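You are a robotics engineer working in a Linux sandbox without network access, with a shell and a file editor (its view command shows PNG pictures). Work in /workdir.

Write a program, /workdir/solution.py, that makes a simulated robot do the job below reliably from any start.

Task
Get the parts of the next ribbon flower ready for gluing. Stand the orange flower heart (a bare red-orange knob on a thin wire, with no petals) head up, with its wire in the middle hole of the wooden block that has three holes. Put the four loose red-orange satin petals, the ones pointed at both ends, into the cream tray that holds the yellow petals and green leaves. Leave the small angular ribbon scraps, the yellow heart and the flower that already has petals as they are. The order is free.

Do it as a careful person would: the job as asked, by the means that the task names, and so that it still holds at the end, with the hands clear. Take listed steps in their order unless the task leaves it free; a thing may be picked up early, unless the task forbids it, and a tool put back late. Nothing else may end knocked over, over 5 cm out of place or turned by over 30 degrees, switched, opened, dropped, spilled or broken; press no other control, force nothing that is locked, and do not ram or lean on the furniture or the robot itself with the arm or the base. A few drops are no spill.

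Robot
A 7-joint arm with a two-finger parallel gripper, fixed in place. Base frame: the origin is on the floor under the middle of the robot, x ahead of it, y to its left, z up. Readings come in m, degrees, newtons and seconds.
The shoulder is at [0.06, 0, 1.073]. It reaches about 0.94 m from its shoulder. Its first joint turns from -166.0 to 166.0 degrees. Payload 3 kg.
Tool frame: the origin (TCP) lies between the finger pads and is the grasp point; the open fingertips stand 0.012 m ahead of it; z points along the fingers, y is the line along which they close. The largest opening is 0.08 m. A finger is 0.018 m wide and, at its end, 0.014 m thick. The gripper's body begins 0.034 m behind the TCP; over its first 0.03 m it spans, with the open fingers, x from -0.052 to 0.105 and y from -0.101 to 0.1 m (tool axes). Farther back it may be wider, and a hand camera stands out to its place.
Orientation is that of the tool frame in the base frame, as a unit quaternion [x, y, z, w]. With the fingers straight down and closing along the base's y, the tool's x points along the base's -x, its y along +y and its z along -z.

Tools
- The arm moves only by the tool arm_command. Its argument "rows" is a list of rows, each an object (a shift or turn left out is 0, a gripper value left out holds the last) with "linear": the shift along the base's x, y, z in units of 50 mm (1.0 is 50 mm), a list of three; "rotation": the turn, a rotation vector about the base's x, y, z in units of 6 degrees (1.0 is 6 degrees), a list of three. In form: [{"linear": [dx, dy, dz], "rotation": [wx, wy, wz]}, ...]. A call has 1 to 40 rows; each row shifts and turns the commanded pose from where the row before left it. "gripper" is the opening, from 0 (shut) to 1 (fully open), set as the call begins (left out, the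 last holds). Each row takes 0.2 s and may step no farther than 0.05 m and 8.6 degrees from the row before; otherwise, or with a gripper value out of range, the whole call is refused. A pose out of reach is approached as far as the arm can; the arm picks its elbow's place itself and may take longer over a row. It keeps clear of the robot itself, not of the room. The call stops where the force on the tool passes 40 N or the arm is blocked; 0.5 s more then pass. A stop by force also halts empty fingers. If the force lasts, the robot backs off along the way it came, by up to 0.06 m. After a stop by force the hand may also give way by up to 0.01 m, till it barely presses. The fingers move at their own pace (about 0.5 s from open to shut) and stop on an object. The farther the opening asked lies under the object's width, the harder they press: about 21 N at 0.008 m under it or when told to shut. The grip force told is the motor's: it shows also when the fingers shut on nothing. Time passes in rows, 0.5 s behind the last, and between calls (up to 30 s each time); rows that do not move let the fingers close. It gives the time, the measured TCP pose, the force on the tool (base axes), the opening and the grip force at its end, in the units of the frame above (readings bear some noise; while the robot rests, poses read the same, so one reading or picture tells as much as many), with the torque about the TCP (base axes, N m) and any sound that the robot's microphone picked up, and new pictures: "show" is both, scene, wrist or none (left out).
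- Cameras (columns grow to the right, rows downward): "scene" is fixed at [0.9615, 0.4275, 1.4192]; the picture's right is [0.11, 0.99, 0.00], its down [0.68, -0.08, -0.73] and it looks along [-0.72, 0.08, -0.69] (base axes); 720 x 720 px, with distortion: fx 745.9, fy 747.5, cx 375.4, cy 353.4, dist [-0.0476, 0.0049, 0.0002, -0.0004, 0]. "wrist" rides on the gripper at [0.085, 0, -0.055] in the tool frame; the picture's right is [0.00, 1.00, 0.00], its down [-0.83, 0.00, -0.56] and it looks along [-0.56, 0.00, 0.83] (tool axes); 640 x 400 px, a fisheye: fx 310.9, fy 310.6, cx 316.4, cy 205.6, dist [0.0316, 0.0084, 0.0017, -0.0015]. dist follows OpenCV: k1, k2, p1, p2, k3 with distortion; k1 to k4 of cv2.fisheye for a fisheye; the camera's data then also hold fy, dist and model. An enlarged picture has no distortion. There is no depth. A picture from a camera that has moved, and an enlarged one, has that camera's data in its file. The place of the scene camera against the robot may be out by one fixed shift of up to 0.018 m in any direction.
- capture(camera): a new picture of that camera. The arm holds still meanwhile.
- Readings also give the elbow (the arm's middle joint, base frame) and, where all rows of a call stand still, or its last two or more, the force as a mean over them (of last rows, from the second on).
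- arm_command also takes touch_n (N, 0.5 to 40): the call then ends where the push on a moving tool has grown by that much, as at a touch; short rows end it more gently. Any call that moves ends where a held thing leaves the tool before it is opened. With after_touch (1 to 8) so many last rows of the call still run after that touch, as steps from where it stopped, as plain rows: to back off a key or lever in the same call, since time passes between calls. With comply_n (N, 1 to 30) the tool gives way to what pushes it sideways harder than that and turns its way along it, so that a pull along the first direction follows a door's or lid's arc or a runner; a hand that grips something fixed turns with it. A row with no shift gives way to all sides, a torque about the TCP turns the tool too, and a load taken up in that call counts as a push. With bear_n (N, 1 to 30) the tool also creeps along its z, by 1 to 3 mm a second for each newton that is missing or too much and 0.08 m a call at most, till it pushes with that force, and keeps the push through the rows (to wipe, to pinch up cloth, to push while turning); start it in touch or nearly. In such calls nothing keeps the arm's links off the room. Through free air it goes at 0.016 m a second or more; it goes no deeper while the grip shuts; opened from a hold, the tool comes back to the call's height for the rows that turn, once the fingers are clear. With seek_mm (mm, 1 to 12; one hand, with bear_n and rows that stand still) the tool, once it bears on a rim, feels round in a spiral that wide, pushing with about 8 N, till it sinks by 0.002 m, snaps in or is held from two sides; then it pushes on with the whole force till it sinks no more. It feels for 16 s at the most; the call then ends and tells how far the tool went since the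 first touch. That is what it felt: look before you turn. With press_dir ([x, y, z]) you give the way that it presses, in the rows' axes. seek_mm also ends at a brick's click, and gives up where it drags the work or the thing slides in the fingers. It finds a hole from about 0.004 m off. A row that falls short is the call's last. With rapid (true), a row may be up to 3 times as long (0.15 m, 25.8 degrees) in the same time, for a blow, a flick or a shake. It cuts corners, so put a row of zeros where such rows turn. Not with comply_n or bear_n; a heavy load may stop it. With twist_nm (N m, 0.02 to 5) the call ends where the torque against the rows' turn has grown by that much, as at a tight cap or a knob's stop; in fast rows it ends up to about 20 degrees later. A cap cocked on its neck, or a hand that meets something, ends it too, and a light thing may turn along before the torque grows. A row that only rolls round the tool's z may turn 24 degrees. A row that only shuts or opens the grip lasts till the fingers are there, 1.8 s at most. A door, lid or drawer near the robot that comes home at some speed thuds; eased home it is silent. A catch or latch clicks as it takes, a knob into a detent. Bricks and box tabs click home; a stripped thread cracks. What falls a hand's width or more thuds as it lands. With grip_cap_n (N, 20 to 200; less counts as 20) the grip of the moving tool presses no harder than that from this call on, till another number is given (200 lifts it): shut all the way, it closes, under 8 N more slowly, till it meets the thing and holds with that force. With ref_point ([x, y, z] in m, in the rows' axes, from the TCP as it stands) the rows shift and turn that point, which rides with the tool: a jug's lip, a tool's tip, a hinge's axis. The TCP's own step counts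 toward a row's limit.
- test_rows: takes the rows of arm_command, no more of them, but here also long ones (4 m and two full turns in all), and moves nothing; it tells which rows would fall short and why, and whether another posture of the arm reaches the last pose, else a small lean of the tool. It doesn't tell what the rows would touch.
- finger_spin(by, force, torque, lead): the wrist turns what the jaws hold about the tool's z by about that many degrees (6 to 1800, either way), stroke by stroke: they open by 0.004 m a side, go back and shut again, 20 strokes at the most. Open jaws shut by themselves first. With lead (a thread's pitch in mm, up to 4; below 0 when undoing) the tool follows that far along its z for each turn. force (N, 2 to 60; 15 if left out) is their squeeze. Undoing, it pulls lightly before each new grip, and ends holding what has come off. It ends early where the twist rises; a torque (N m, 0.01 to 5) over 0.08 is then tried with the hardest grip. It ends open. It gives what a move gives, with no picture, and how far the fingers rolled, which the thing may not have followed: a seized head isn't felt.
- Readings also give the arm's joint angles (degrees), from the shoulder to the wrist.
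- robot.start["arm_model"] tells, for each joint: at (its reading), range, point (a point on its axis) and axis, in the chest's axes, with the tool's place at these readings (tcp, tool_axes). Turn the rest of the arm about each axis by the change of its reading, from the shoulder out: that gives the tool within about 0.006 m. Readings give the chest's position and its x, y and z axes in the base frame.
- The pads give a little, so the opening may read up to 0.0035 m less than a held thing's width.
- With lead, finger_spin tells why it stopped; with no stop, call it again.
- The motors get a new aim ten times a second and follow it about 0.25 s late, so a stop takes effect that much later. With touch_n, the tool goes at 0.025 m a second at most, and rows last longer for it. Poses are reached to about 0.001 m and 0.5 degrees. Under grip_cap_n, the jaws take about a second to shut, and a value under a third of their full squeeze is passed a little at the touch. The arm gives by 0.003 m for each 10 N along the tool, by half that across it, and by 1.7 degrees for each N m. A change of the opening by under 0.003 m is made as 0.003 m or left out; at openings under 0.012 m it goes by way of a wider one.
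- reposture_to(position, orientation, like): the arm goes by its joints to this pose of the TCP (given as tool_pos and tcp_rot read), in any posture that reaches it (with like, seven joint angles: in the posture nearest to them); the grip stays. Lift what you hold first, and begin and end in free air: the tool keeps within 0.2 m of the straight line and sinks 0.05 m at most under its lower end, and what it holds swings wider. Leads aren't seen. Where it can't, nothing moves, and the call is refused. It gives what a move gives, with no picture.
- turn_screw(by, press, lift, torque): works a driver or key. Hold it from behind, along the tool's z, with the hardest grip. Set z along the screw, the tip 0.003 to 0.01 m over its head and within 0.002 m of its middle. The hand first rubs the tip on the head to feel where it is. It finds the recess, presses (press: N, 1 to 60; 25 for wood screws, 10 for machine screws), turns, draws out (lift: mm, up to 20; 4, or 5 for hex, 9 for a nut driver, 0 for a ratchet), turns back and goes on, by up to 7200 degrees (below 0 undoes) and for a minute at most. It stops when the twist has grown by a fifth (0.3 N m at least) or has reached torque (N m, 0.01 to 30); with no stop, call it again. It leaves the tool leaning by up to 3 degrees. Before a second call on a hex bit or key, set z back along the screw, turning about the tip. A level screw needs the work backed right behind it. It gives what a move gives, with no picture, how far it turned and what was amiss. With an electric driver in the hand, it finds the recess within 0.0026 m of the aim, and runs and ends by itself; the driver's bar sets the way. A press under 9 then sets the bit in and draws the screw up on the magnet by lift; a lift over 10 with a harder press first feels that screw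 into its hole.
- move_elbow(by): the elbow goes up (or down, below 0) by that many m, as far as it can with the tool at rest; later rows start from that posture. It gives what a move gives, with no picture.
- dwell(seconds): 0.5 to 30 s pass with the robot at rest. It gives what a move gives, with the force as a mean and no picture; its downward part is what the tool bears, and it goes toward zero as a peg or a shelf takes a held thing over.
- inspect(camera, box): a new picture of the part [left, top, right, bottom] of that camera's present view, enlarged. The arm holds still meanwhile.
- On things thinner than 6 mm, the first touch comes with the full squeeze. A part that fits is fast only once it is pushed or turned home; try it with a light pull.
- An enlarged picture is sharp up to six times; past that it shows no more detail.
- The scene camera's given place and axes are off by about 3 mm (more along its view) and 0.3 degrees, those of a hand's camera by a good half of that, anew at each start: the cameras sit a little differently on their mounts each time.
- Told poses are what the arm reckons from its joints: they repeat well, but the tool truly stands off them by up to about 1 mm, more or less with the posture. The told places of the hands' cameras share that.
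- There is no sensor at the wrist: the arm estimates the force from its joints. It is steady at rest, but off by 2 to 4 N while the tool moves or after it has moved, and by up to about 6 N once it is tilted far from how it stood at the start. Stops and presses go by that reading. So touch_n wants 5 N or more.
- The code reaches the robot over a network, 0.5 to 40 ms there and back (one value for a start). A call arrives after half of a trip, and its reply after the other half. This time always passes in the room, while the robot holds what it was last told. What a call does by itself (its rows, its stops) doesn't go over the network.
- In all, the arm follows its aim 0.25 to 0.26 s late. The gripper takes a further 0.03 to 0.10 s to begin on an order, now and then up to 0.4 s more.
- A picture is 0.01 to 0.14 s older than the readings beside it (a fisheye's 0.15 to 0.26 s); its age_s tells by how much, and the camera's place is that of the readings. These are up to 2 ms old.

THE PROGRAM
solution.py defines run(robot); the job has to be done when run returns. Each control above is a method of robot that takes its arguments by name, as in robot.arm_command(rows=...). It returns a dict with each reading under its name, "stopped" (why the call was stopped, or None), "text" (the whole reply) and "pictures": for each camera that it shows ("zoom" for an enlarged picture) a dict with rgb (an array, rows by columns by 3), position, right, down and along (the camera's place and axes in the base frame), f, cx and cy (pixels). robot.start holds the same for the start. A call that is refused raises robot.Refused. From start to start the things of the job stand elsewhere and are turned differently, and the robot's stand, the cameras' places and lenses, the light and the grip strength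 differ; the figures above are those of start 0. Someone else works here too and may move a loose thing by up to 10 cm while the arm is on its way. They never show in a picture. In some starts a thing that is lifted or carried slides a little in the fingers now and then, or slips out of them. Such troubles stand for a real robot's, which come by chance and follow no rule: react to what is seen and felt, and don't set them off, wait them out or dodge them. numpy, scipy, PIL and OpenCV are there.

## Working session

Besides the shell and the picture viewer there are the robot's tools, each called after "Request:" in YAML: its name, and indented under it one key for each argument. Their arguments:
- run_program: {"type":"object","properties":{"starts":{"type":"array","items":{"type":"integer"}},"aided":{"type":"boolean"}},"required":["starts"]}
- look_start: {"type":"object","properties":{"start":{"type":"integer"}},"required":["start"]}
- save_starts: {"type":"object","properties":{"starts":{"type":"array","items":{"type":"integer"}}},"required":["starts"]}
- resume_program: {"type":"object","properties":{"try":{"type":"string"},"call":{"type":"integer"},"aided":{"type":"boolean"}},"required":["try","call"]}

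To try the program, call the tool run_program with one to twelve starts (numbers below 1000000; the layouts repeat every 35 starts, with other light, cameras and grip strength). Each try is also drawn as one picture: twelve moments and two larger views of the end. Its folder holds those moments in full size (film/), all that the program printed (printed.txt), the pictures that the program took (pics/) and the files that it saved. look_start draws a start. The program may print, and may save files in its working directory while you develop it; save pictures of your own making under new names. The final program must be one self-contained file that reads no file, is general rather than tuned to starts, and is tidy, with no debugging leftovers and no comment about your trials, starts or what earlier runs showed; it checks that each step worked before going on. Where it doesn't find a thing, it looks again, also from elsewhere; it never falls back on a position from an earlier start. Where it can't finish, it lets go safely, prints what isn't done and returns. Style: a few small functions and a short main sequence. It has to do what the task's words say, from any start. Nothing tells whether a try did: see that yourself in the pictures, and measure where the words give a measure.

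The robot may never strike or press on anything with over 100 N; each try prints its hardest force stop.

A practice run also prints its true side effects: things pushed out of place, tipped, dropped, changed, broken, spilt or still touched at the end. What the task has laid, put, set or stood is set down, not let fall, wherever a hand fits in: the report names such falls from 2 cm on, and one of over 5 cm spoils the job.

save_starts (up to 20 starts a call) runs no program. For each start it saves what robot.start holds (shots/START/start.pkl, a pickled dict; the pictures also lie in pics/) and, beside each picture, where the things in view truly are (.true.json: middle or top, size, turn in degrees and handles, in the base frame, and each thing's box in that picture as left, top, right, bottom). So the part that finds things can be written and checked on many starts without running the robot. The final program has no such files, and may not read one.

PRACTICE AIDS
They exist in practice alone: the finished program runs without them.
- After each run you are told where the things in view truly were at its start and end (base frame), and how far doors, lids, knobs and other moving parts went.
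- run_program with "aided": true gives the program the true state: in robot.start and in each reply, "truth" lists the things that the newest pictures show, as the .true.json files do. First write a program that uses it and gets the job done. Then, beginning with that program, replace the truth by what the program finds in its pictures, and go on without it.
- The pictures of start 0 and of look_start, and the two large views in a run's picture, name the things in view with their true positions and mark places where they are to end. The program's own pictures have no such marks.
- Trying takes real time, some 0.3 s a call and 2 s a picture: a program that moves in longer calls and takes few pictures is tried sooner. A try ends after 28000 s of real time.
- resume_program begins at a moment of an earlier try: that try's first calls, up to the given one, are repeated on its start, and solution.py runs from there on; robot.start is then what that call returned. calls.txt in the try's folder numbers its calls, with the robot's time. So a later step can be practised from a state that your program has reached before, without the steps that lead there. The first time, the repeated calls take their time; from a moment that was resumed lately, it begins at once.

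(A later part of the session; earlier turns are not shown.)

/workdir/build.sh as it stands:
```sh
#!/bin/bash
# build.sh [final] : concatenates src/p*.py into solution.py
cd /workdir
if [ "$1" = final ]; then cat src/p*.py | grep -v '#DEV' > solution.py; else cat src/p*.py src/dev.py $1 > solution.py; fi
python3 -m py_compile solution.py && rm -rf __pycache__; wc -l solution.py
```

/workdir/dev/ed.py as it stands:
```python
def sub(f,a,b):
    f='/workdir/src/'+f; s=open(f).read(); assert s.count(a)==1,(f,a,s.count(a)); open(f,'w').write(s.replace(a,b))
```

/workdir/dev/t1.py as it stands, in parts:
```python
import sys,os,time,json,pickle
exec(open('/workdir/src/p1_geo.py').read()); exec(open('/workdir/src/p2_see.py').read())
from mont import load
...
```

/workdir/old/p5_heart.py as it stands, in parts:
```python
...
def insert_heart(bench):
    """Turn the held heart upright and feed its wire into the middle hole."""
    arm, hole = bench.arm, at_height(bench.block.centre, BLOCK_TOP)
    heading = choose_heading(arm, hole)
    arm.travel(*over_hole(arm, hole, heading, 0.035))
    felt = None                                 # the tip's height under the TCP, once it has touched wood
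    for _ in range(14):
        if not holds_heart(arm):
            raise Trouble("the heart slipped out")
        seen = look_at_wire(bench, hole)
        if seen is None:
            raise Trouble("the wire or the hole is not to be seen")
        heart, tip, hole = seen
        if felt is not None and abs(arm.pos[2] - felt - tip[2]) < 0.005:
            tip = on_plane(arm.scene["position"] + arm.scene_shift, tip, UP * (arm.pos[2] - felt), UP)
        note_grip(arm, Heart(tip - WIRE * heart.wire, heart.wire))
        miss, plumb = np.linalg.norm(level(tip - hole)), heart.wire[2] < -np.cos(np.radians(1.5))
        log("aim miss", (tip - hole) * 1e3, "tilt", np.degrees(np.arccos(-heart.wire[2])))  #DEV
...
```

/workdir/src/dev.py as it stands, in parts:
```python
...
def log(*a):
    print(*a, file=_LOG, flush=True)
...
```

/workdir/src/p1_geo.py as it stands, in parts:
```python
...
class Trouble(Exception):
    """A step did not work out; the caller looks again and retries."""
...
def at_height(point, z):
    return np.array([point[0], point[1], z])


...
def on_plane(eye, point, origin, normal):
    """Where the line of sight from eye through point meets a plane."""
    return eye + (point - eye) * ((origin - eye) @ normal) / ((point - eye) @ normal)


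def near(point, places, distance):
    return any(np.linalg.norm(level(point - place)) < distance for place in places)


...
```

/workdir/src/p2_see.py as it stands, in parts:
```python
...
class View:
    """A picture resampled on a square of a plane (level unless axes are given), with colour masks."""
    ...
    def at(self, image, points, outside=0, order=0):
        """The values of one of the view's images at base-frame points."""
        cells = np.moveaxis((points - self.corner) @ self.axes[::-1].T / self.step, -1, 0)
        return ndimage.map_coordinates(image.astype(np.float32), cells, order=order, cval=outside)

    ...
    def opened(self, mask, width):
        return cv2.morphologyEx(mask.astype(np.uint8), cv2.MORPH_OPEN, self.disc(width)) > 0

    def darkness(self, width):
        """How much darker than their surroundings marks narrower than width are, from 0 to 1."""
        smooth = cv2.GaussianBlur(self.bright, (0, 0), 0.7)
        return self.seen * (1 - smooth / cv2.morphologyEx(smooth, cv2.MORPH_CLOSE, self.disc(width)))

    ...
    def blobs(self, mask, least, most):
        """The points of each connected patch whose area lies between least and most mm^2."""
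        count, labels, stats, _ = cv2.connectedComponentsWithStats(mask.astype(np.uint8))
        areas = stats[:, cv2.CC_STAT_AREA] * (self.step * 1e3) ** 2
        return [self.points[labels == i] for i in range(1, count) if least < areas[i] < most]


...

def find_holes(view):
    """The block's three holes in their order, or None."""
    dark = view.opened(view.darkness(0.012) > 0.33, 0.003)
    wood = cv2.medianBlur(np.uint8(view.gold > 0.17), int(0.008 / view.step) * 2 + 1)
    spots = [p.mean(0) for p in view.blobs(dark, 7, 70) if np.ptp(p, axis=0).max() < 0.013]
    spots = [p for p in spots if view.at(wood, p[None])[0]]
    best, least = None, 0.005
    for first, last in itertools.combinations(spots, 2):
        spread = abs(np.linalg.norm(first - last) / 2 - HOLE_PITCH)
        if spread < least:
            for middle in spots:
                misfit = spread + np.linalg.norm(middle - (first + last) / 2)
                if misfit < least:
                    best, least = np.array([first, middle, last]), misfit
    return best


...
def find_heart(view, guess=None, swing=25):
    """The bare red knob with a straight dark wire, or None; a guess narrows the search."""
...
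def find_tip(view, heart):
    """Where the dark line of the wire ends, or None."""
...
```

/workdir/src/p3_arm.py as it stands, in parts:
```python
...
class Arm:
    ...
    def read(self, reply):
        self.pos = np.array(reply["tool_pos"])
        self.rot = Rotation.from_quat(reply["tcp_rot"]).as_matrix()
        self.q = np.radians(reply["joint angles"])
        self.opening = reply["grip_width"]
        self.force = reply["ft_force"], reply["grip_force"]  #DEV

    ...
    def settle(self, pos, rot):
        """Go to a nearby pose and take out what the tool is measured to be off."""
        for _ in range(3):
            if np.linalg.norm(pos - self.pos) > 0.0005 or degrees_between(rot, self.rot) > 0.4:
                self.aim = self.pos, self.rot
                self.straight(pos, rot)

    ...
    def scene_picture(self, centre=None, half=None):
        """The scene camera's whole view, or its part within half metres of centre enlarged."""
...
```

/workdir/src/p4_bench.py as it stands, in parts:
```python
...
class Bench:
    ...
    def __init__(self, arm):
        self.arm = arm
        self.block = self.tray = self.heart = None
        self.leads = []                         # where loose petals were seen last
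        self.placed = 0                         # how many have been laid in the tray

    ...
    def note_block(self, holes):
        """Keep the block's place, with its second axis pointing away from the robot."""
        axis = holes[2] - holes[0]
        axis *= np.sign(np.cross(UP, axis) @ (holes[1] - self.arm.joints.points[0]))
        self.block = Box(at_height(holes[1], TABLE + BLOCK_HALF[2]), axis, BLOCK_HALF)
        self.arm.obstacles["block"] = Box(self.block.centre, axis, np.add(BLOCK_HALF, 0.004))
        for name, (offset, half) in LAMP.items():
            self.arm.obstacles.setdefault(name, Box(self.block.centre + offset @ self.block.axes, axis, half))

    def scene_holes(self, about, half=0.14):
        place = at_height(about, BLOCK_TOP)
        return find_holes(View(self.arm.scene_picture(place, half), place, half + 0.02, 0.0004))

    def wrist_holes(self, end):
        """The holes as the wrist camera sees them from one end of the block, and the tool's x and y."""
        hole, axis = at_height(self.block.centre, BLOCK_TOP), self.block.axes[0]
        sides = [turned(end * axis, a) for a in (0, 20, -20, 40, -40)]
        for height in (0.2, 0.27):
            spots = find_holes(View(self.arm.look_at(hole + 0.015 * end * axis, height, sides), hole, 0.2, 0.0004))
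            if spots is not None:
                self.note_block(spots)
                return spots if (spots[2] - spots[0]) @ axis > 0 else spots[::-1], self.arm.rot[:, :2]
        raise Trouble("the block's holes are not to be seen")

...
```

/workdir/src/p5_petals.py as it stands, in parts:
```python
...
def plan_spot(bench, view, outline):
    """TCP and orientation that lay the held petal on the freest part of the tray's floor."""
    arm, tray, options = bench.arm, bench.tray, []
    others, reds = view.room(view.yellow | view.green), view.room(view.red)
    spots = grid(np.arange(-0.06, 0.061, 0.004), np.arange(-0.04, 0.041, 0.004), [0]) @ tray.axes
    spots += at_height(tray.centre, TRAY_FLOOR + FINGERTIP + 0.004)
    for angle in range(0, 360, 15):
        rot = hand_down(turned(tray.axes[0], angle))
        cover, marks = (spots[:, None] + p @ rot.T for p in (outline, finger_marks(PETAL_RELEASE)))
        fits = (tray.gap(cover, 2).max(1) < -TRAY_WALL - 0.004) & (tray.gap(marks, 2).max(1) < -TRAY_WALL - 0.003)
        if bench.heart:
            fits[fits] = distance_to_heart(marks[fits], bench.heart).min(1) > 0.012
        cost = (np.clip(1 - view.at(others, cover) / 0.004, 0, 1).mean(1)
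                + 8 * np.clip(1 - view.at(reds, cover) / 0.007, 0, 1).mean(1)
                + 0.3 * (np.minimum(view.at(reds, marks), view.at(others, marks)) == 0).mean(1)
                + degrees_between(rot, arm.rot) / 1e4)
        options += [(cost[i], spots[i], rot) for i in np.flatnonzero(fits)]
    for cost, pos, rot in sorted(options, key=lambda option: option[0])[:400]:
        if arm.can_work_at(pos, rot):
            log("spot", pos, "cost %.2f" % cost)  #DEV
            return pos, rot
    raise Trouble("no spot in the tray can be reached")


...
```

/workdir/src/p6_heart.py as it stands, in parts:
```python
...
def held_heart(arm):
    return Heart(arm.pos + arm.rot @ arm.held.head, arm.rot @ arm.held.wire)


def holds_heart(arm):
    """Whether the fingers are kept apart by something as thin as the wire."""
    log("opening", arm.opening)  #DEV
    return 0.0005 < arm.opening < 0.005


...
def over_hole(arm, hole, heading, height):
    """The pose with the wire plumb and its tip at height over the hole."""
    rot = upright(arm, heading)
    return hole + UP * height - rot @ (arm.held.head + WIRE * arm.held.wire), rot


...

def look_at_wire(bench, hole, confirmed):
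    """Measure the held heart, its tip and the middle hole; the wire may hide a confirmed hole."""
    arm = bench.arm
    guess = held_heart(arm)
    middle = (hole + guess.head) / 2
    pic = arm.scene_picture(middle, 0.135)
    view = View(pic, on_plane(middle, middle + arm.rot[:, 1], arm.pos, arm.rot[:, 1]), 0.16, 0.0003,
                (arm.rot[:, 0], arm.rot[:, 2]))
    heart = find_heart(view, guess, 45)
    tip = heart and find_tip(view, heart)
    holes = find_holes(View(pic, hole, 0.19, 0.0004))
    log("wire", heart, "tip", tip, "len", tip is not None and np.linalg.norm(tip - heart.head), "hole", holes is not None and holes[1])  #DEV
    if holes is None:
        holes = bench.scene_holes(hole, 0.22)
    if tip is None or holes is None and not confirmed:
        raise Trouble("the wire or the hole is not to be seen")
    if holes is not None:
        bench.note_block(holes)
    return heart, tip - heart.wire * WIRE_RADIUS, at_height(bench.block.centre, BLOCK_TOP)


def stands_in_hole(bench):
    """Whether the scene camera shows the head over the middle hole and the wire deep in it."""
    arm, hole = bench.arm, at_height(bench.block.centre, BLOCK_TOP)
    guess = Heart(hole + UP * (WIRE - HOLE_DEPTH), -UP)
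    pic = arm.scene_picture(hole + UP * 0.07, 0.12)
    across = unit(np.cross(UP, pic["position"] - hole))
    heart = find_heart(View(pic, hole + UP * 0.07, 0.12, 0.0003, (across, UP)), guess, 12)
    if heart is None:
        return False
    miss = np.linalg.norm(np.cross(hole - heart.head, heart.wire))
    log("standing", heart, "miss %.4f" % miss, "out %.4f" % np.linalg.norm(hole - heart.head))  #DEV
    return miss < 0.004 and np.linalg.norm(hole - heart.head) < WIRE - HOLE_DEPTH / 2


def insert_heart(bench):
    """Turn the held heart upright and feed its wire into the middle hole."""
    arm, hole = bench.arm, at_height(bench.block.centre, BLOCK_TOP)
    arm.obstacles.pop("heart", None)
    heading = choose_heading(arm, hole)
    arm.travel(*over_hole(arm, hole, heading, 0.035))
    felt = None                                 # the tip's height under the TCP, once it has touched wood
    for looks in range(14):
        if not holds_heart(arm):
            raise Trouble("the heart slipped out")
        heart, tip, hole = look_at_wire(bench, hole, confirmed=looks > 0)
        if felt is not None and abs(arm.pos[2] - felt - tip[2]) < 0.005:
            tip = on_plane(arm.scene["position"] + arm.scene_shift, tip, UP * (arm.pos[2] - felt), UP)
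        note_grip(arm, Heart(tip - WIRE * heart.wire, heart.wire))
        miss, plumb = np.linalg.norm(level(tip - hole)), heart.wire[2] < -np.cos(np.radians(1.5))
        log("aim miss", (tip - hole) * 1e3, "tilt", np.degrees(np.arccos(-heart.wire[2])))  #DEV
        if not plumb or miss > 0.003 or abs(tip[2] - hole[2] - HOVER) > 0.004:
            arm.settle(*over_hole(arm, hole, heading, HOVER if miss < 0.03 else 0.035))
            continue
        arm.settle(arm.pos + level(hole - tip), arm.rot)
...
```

View /tmp/t.png

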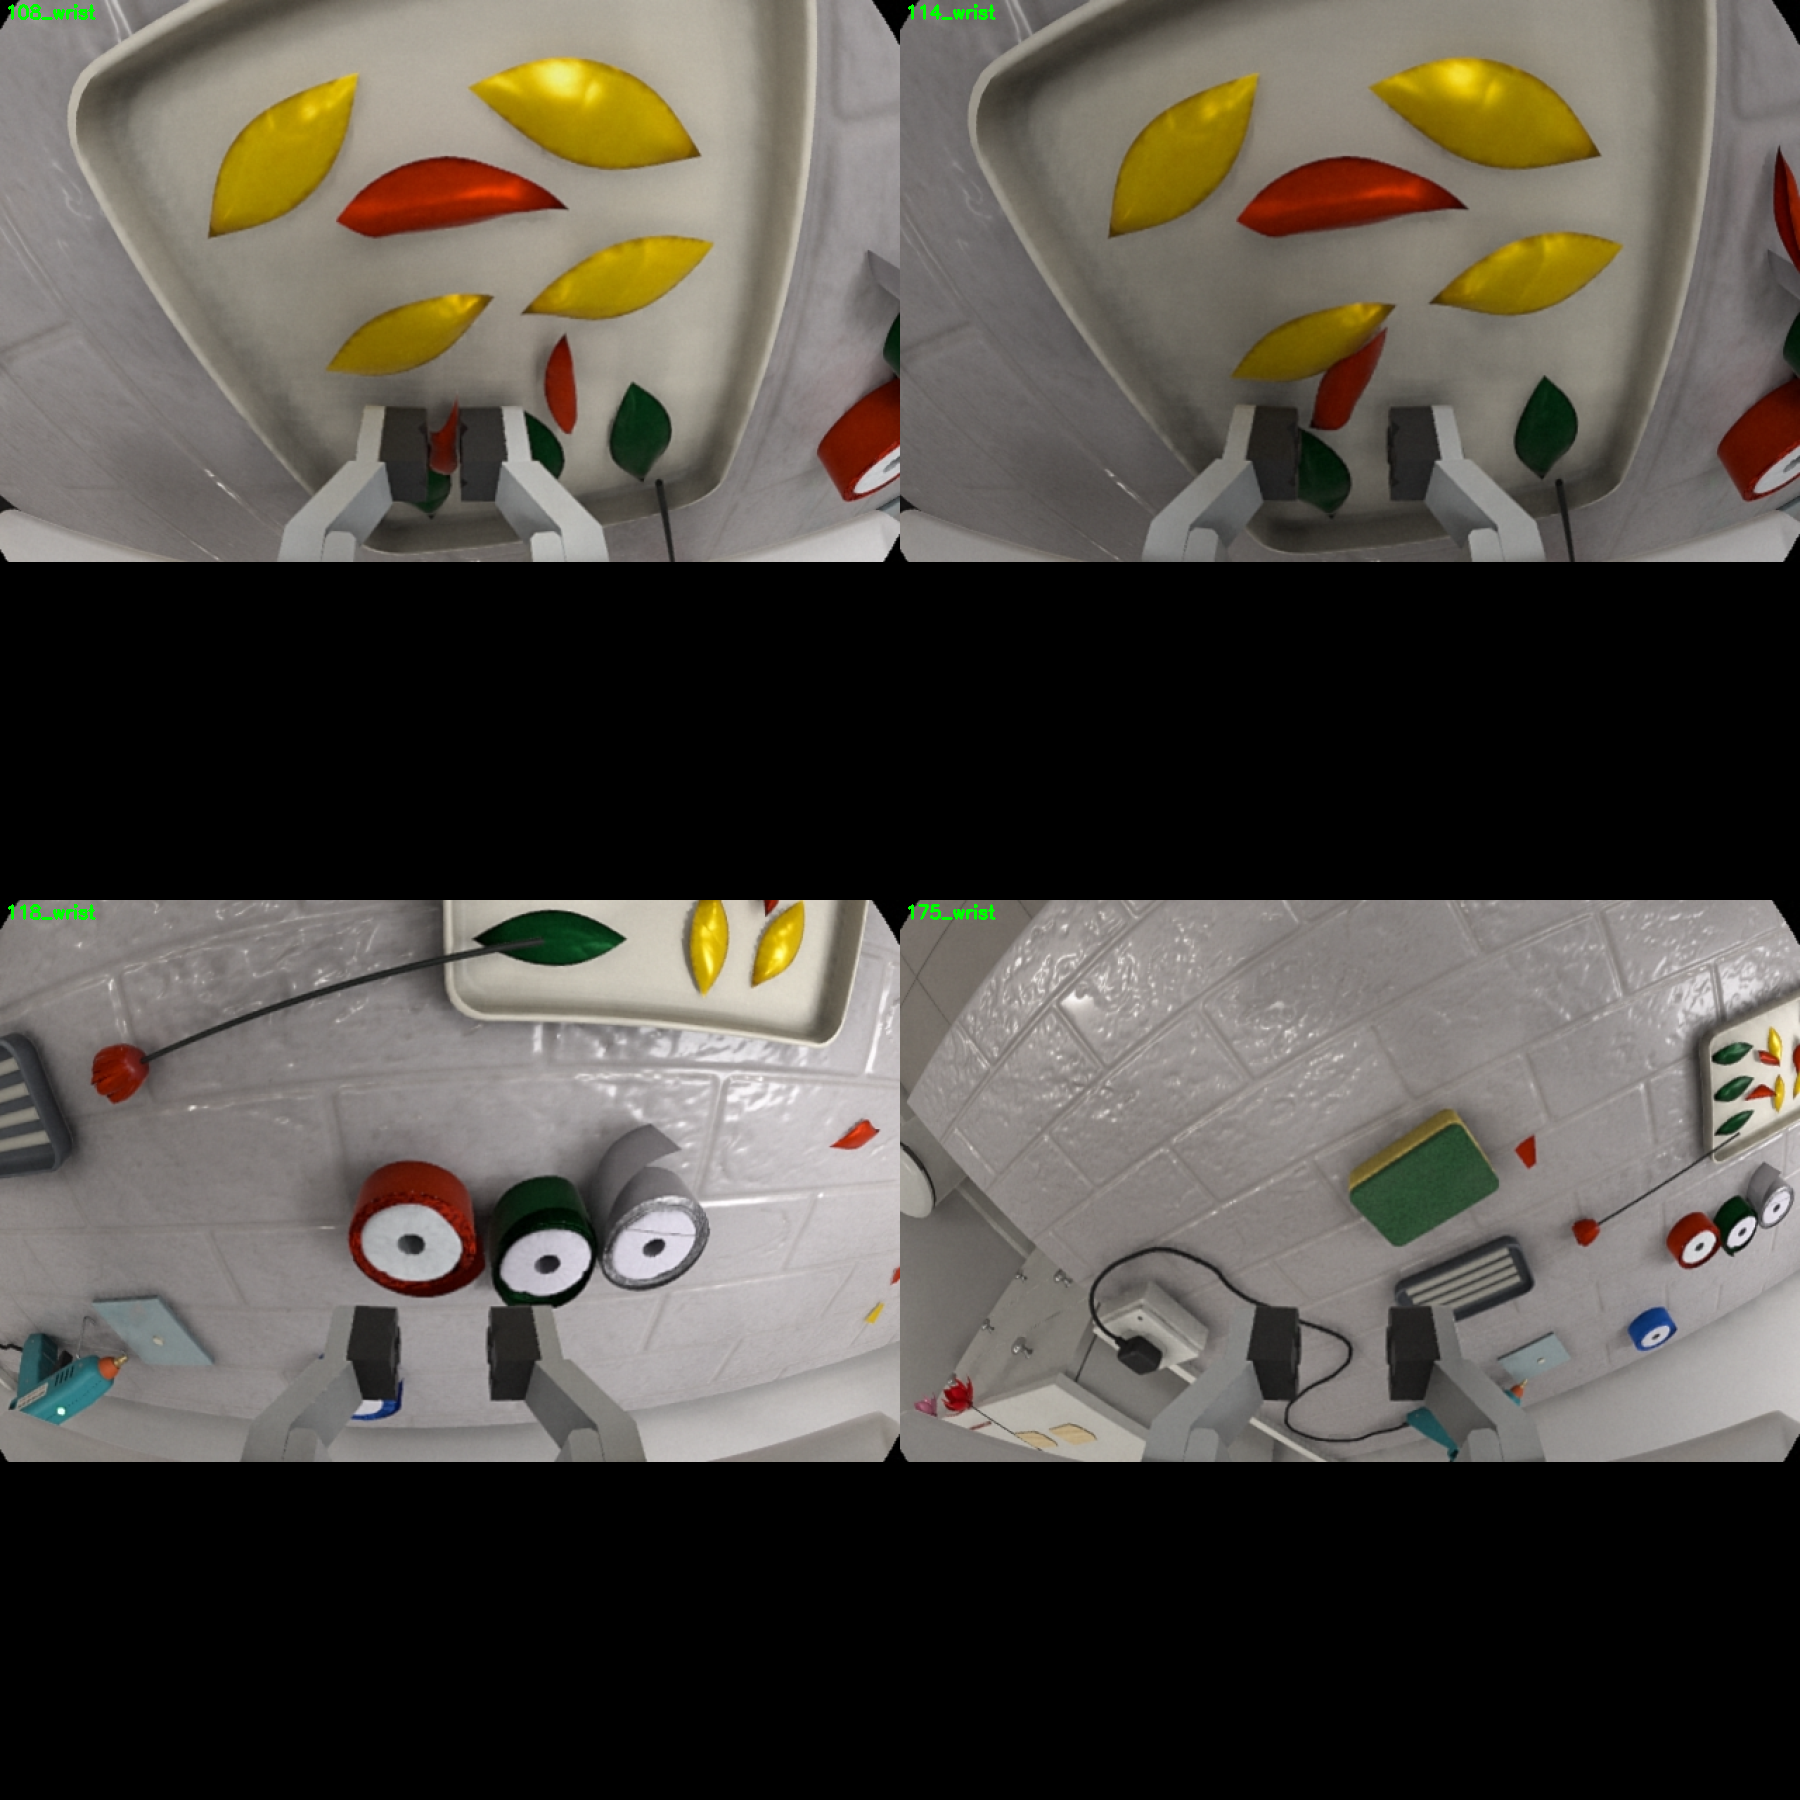

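```bash
cd /workdir && python3 - <<'E'
exec(open('dev/ed.py').read())
sub('p5_petals.py','''                + 0.3 * (np.minimum(view.at(reds, marks), view.at(others, marks)) == 0).mean(1)
''','''                + 8 * np.clip(1 - view.at(reds, marks).min(1) / 0.009, 0, 1)
                + 0.3 * (view.at(others, marks) == 0).mean(1)
''')
sub('p5_petals.py','''    """TCP and orientation that lay the held petal on the freest part of the tray's floor."""''','''    """The pose that lays the held petal on the freest part of the tray, the fingers clear of the others."""''')
sub('p2_see.py','''def find_holes(view):
    """The block's three holes in their order, or None."""
    dark = view.opened(view.darkness(0.012) > 0.33, 0.003)
    wood = cv2.medianBlur(np.uint8(view.gold > 0.17), int(0.008 / view.step) * 2 + 1)
    spots = [p.mean(0) for p in view.blobs(dark, 7, 70) if np.ptp(p, axis=0).max() < 0.013]
    spots = [p for p in spots if view.at(wood, p[None])[0]]
    best, least = None, 0.005
''','''def find_spots(view):
    """Middles of the small dark spots in wood."""
    dark = view.opened(view.darkness(0.012) > 0.33, 0.003)
    wood = cv2.medianBlur(np.uint8(view.gold > 0.17), int(0.008 / view.step) * 2 + 1)
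    spots = [p.mean(0) for p in view.blobs(dark, 7, 70) if np.ptp(p, axis=0).max() < 0.013]
    return [p for p in spots if view.at(wood, p[None])[0]]


def find_holes(view):
    """The block's three holes in their order, or None."""
    spots, best, least = find_spots(view), None, 0.005
''')
sub('p4_bench.py','''        self.block = self.tray = self.heart = None
''','''        self.block = self.holes = self.tray = self.heart = None
''')
sub('p4_bench.py','''        self.block = Box(at_height(holes[1], TABLE + BLOCK_HALF[2]), axis, BLOCK_HALF)
''','''        self.holes, self.block = holes, Box(at_height(holes[1], TABLE + BLOCK_HALF[2]), axis, BLOCK_HALF)
''')
sub('p4_bench.py','''        hole, axis = at_height(self.block.centre, BLOCK_TOP), self.block.axes[0]
''','''        hole, axis = self.holes[1], self.block.axes[0]
''')
s=open('src/p6_heart.py').read()
a=s.index('def look_at_wire'); b=s.index('def stands_in_hole')
s=s[:a]+'''def look_at_wire(bench):
    """The held heart and its tip, or None; the block's place is checked in the same picture."""
    arm = bench.arm
    guess = held_heart(arm)
    middle = (bench.holes[1] + guess.head) / 2
    pic = arm.scene_picture(middle, 0.135)
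    view = View(pic, on_plane(middle, middle + arm.rot[:, 1], arm.pos, arm.rot[:, 1]), 0.16, 0.0003,
                (arm.rot[:, 0], arm.rot[:, 2]))
    heart = find_heart(view, guess, 45)
    tip = heart and find_tip(view, heart)
    top = View(pic, bench.holes[1], 0.19, 0.0004)
    holes = find_holes(top)
    log("wire", heart, "tip", tip, "len", tip is not None and np.linalg.norm(tip - heart.head), "hole", holes is not None and holes[1])  #DEV
    if holes is None:                           # either the wire hides some, or the block has been moved
        unmoved = any(near(spot, bench.holes, 0.002) for spot in find_spots(top))
        holes = bench.holes if unmoved else bench.scene_holes(bench.holes[1], 0.22)
    if tip is None or holes is None:
        return None
    bench.note_block(holes)
    return heart, tip - heart.wire * WIRE_RADIUS


def sight_wire(bench, heading):
    """The held heart and its tip; shifts the hand and looks again if they are not to be seen."""
    arm = bench.arm
    for shift in (None, 0.012, -0.012):
        if shift:
            arm.settle(*over_hole(arm, bench.holes[1] + shift * heading, heading, 0.03 + shift))
        if not holds_heart(arm):
            raise Trouble("the heart slipped out")
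        sight = look_at_wire(bench)
        if sight:
            return sight
    raise Trouble("the wire or the hole is not to be seen")


'''+s[b:]
s=s.replace('arm, hole = bench.arm, at_height(bench.block.centre, BLOCK_TOP)','arm, hole = bench.arm, bench.holes[1]')
s=s.replace('''    for looks in range(14):
        if not holds_heart(arm):
            raise Trouble("the heart slipped out")
        heart, tip, hole = look_at_wire(bench, hole, confirmed=looks > 0)
''','''    for _ in range(14):
        heart, tip = sight_wire(bench, heading)
        hole = bench.holes[1]
''')
open('src/p6_heart.py','w').write(s)
E
./build.sh; grep -n "BLOCK_TOP" src/p6_heart.py
```

```text
1369 solution.py
38:        lying = abs(wire[2]) < 0.5 and TABLE - 0.004 < wire_points(heart)[:, 2].min() < BLOCK_TOP + 0.02
282:        felt = arm.pos[2] - BLOCK_TOP if depth < 0.005 else felt
```

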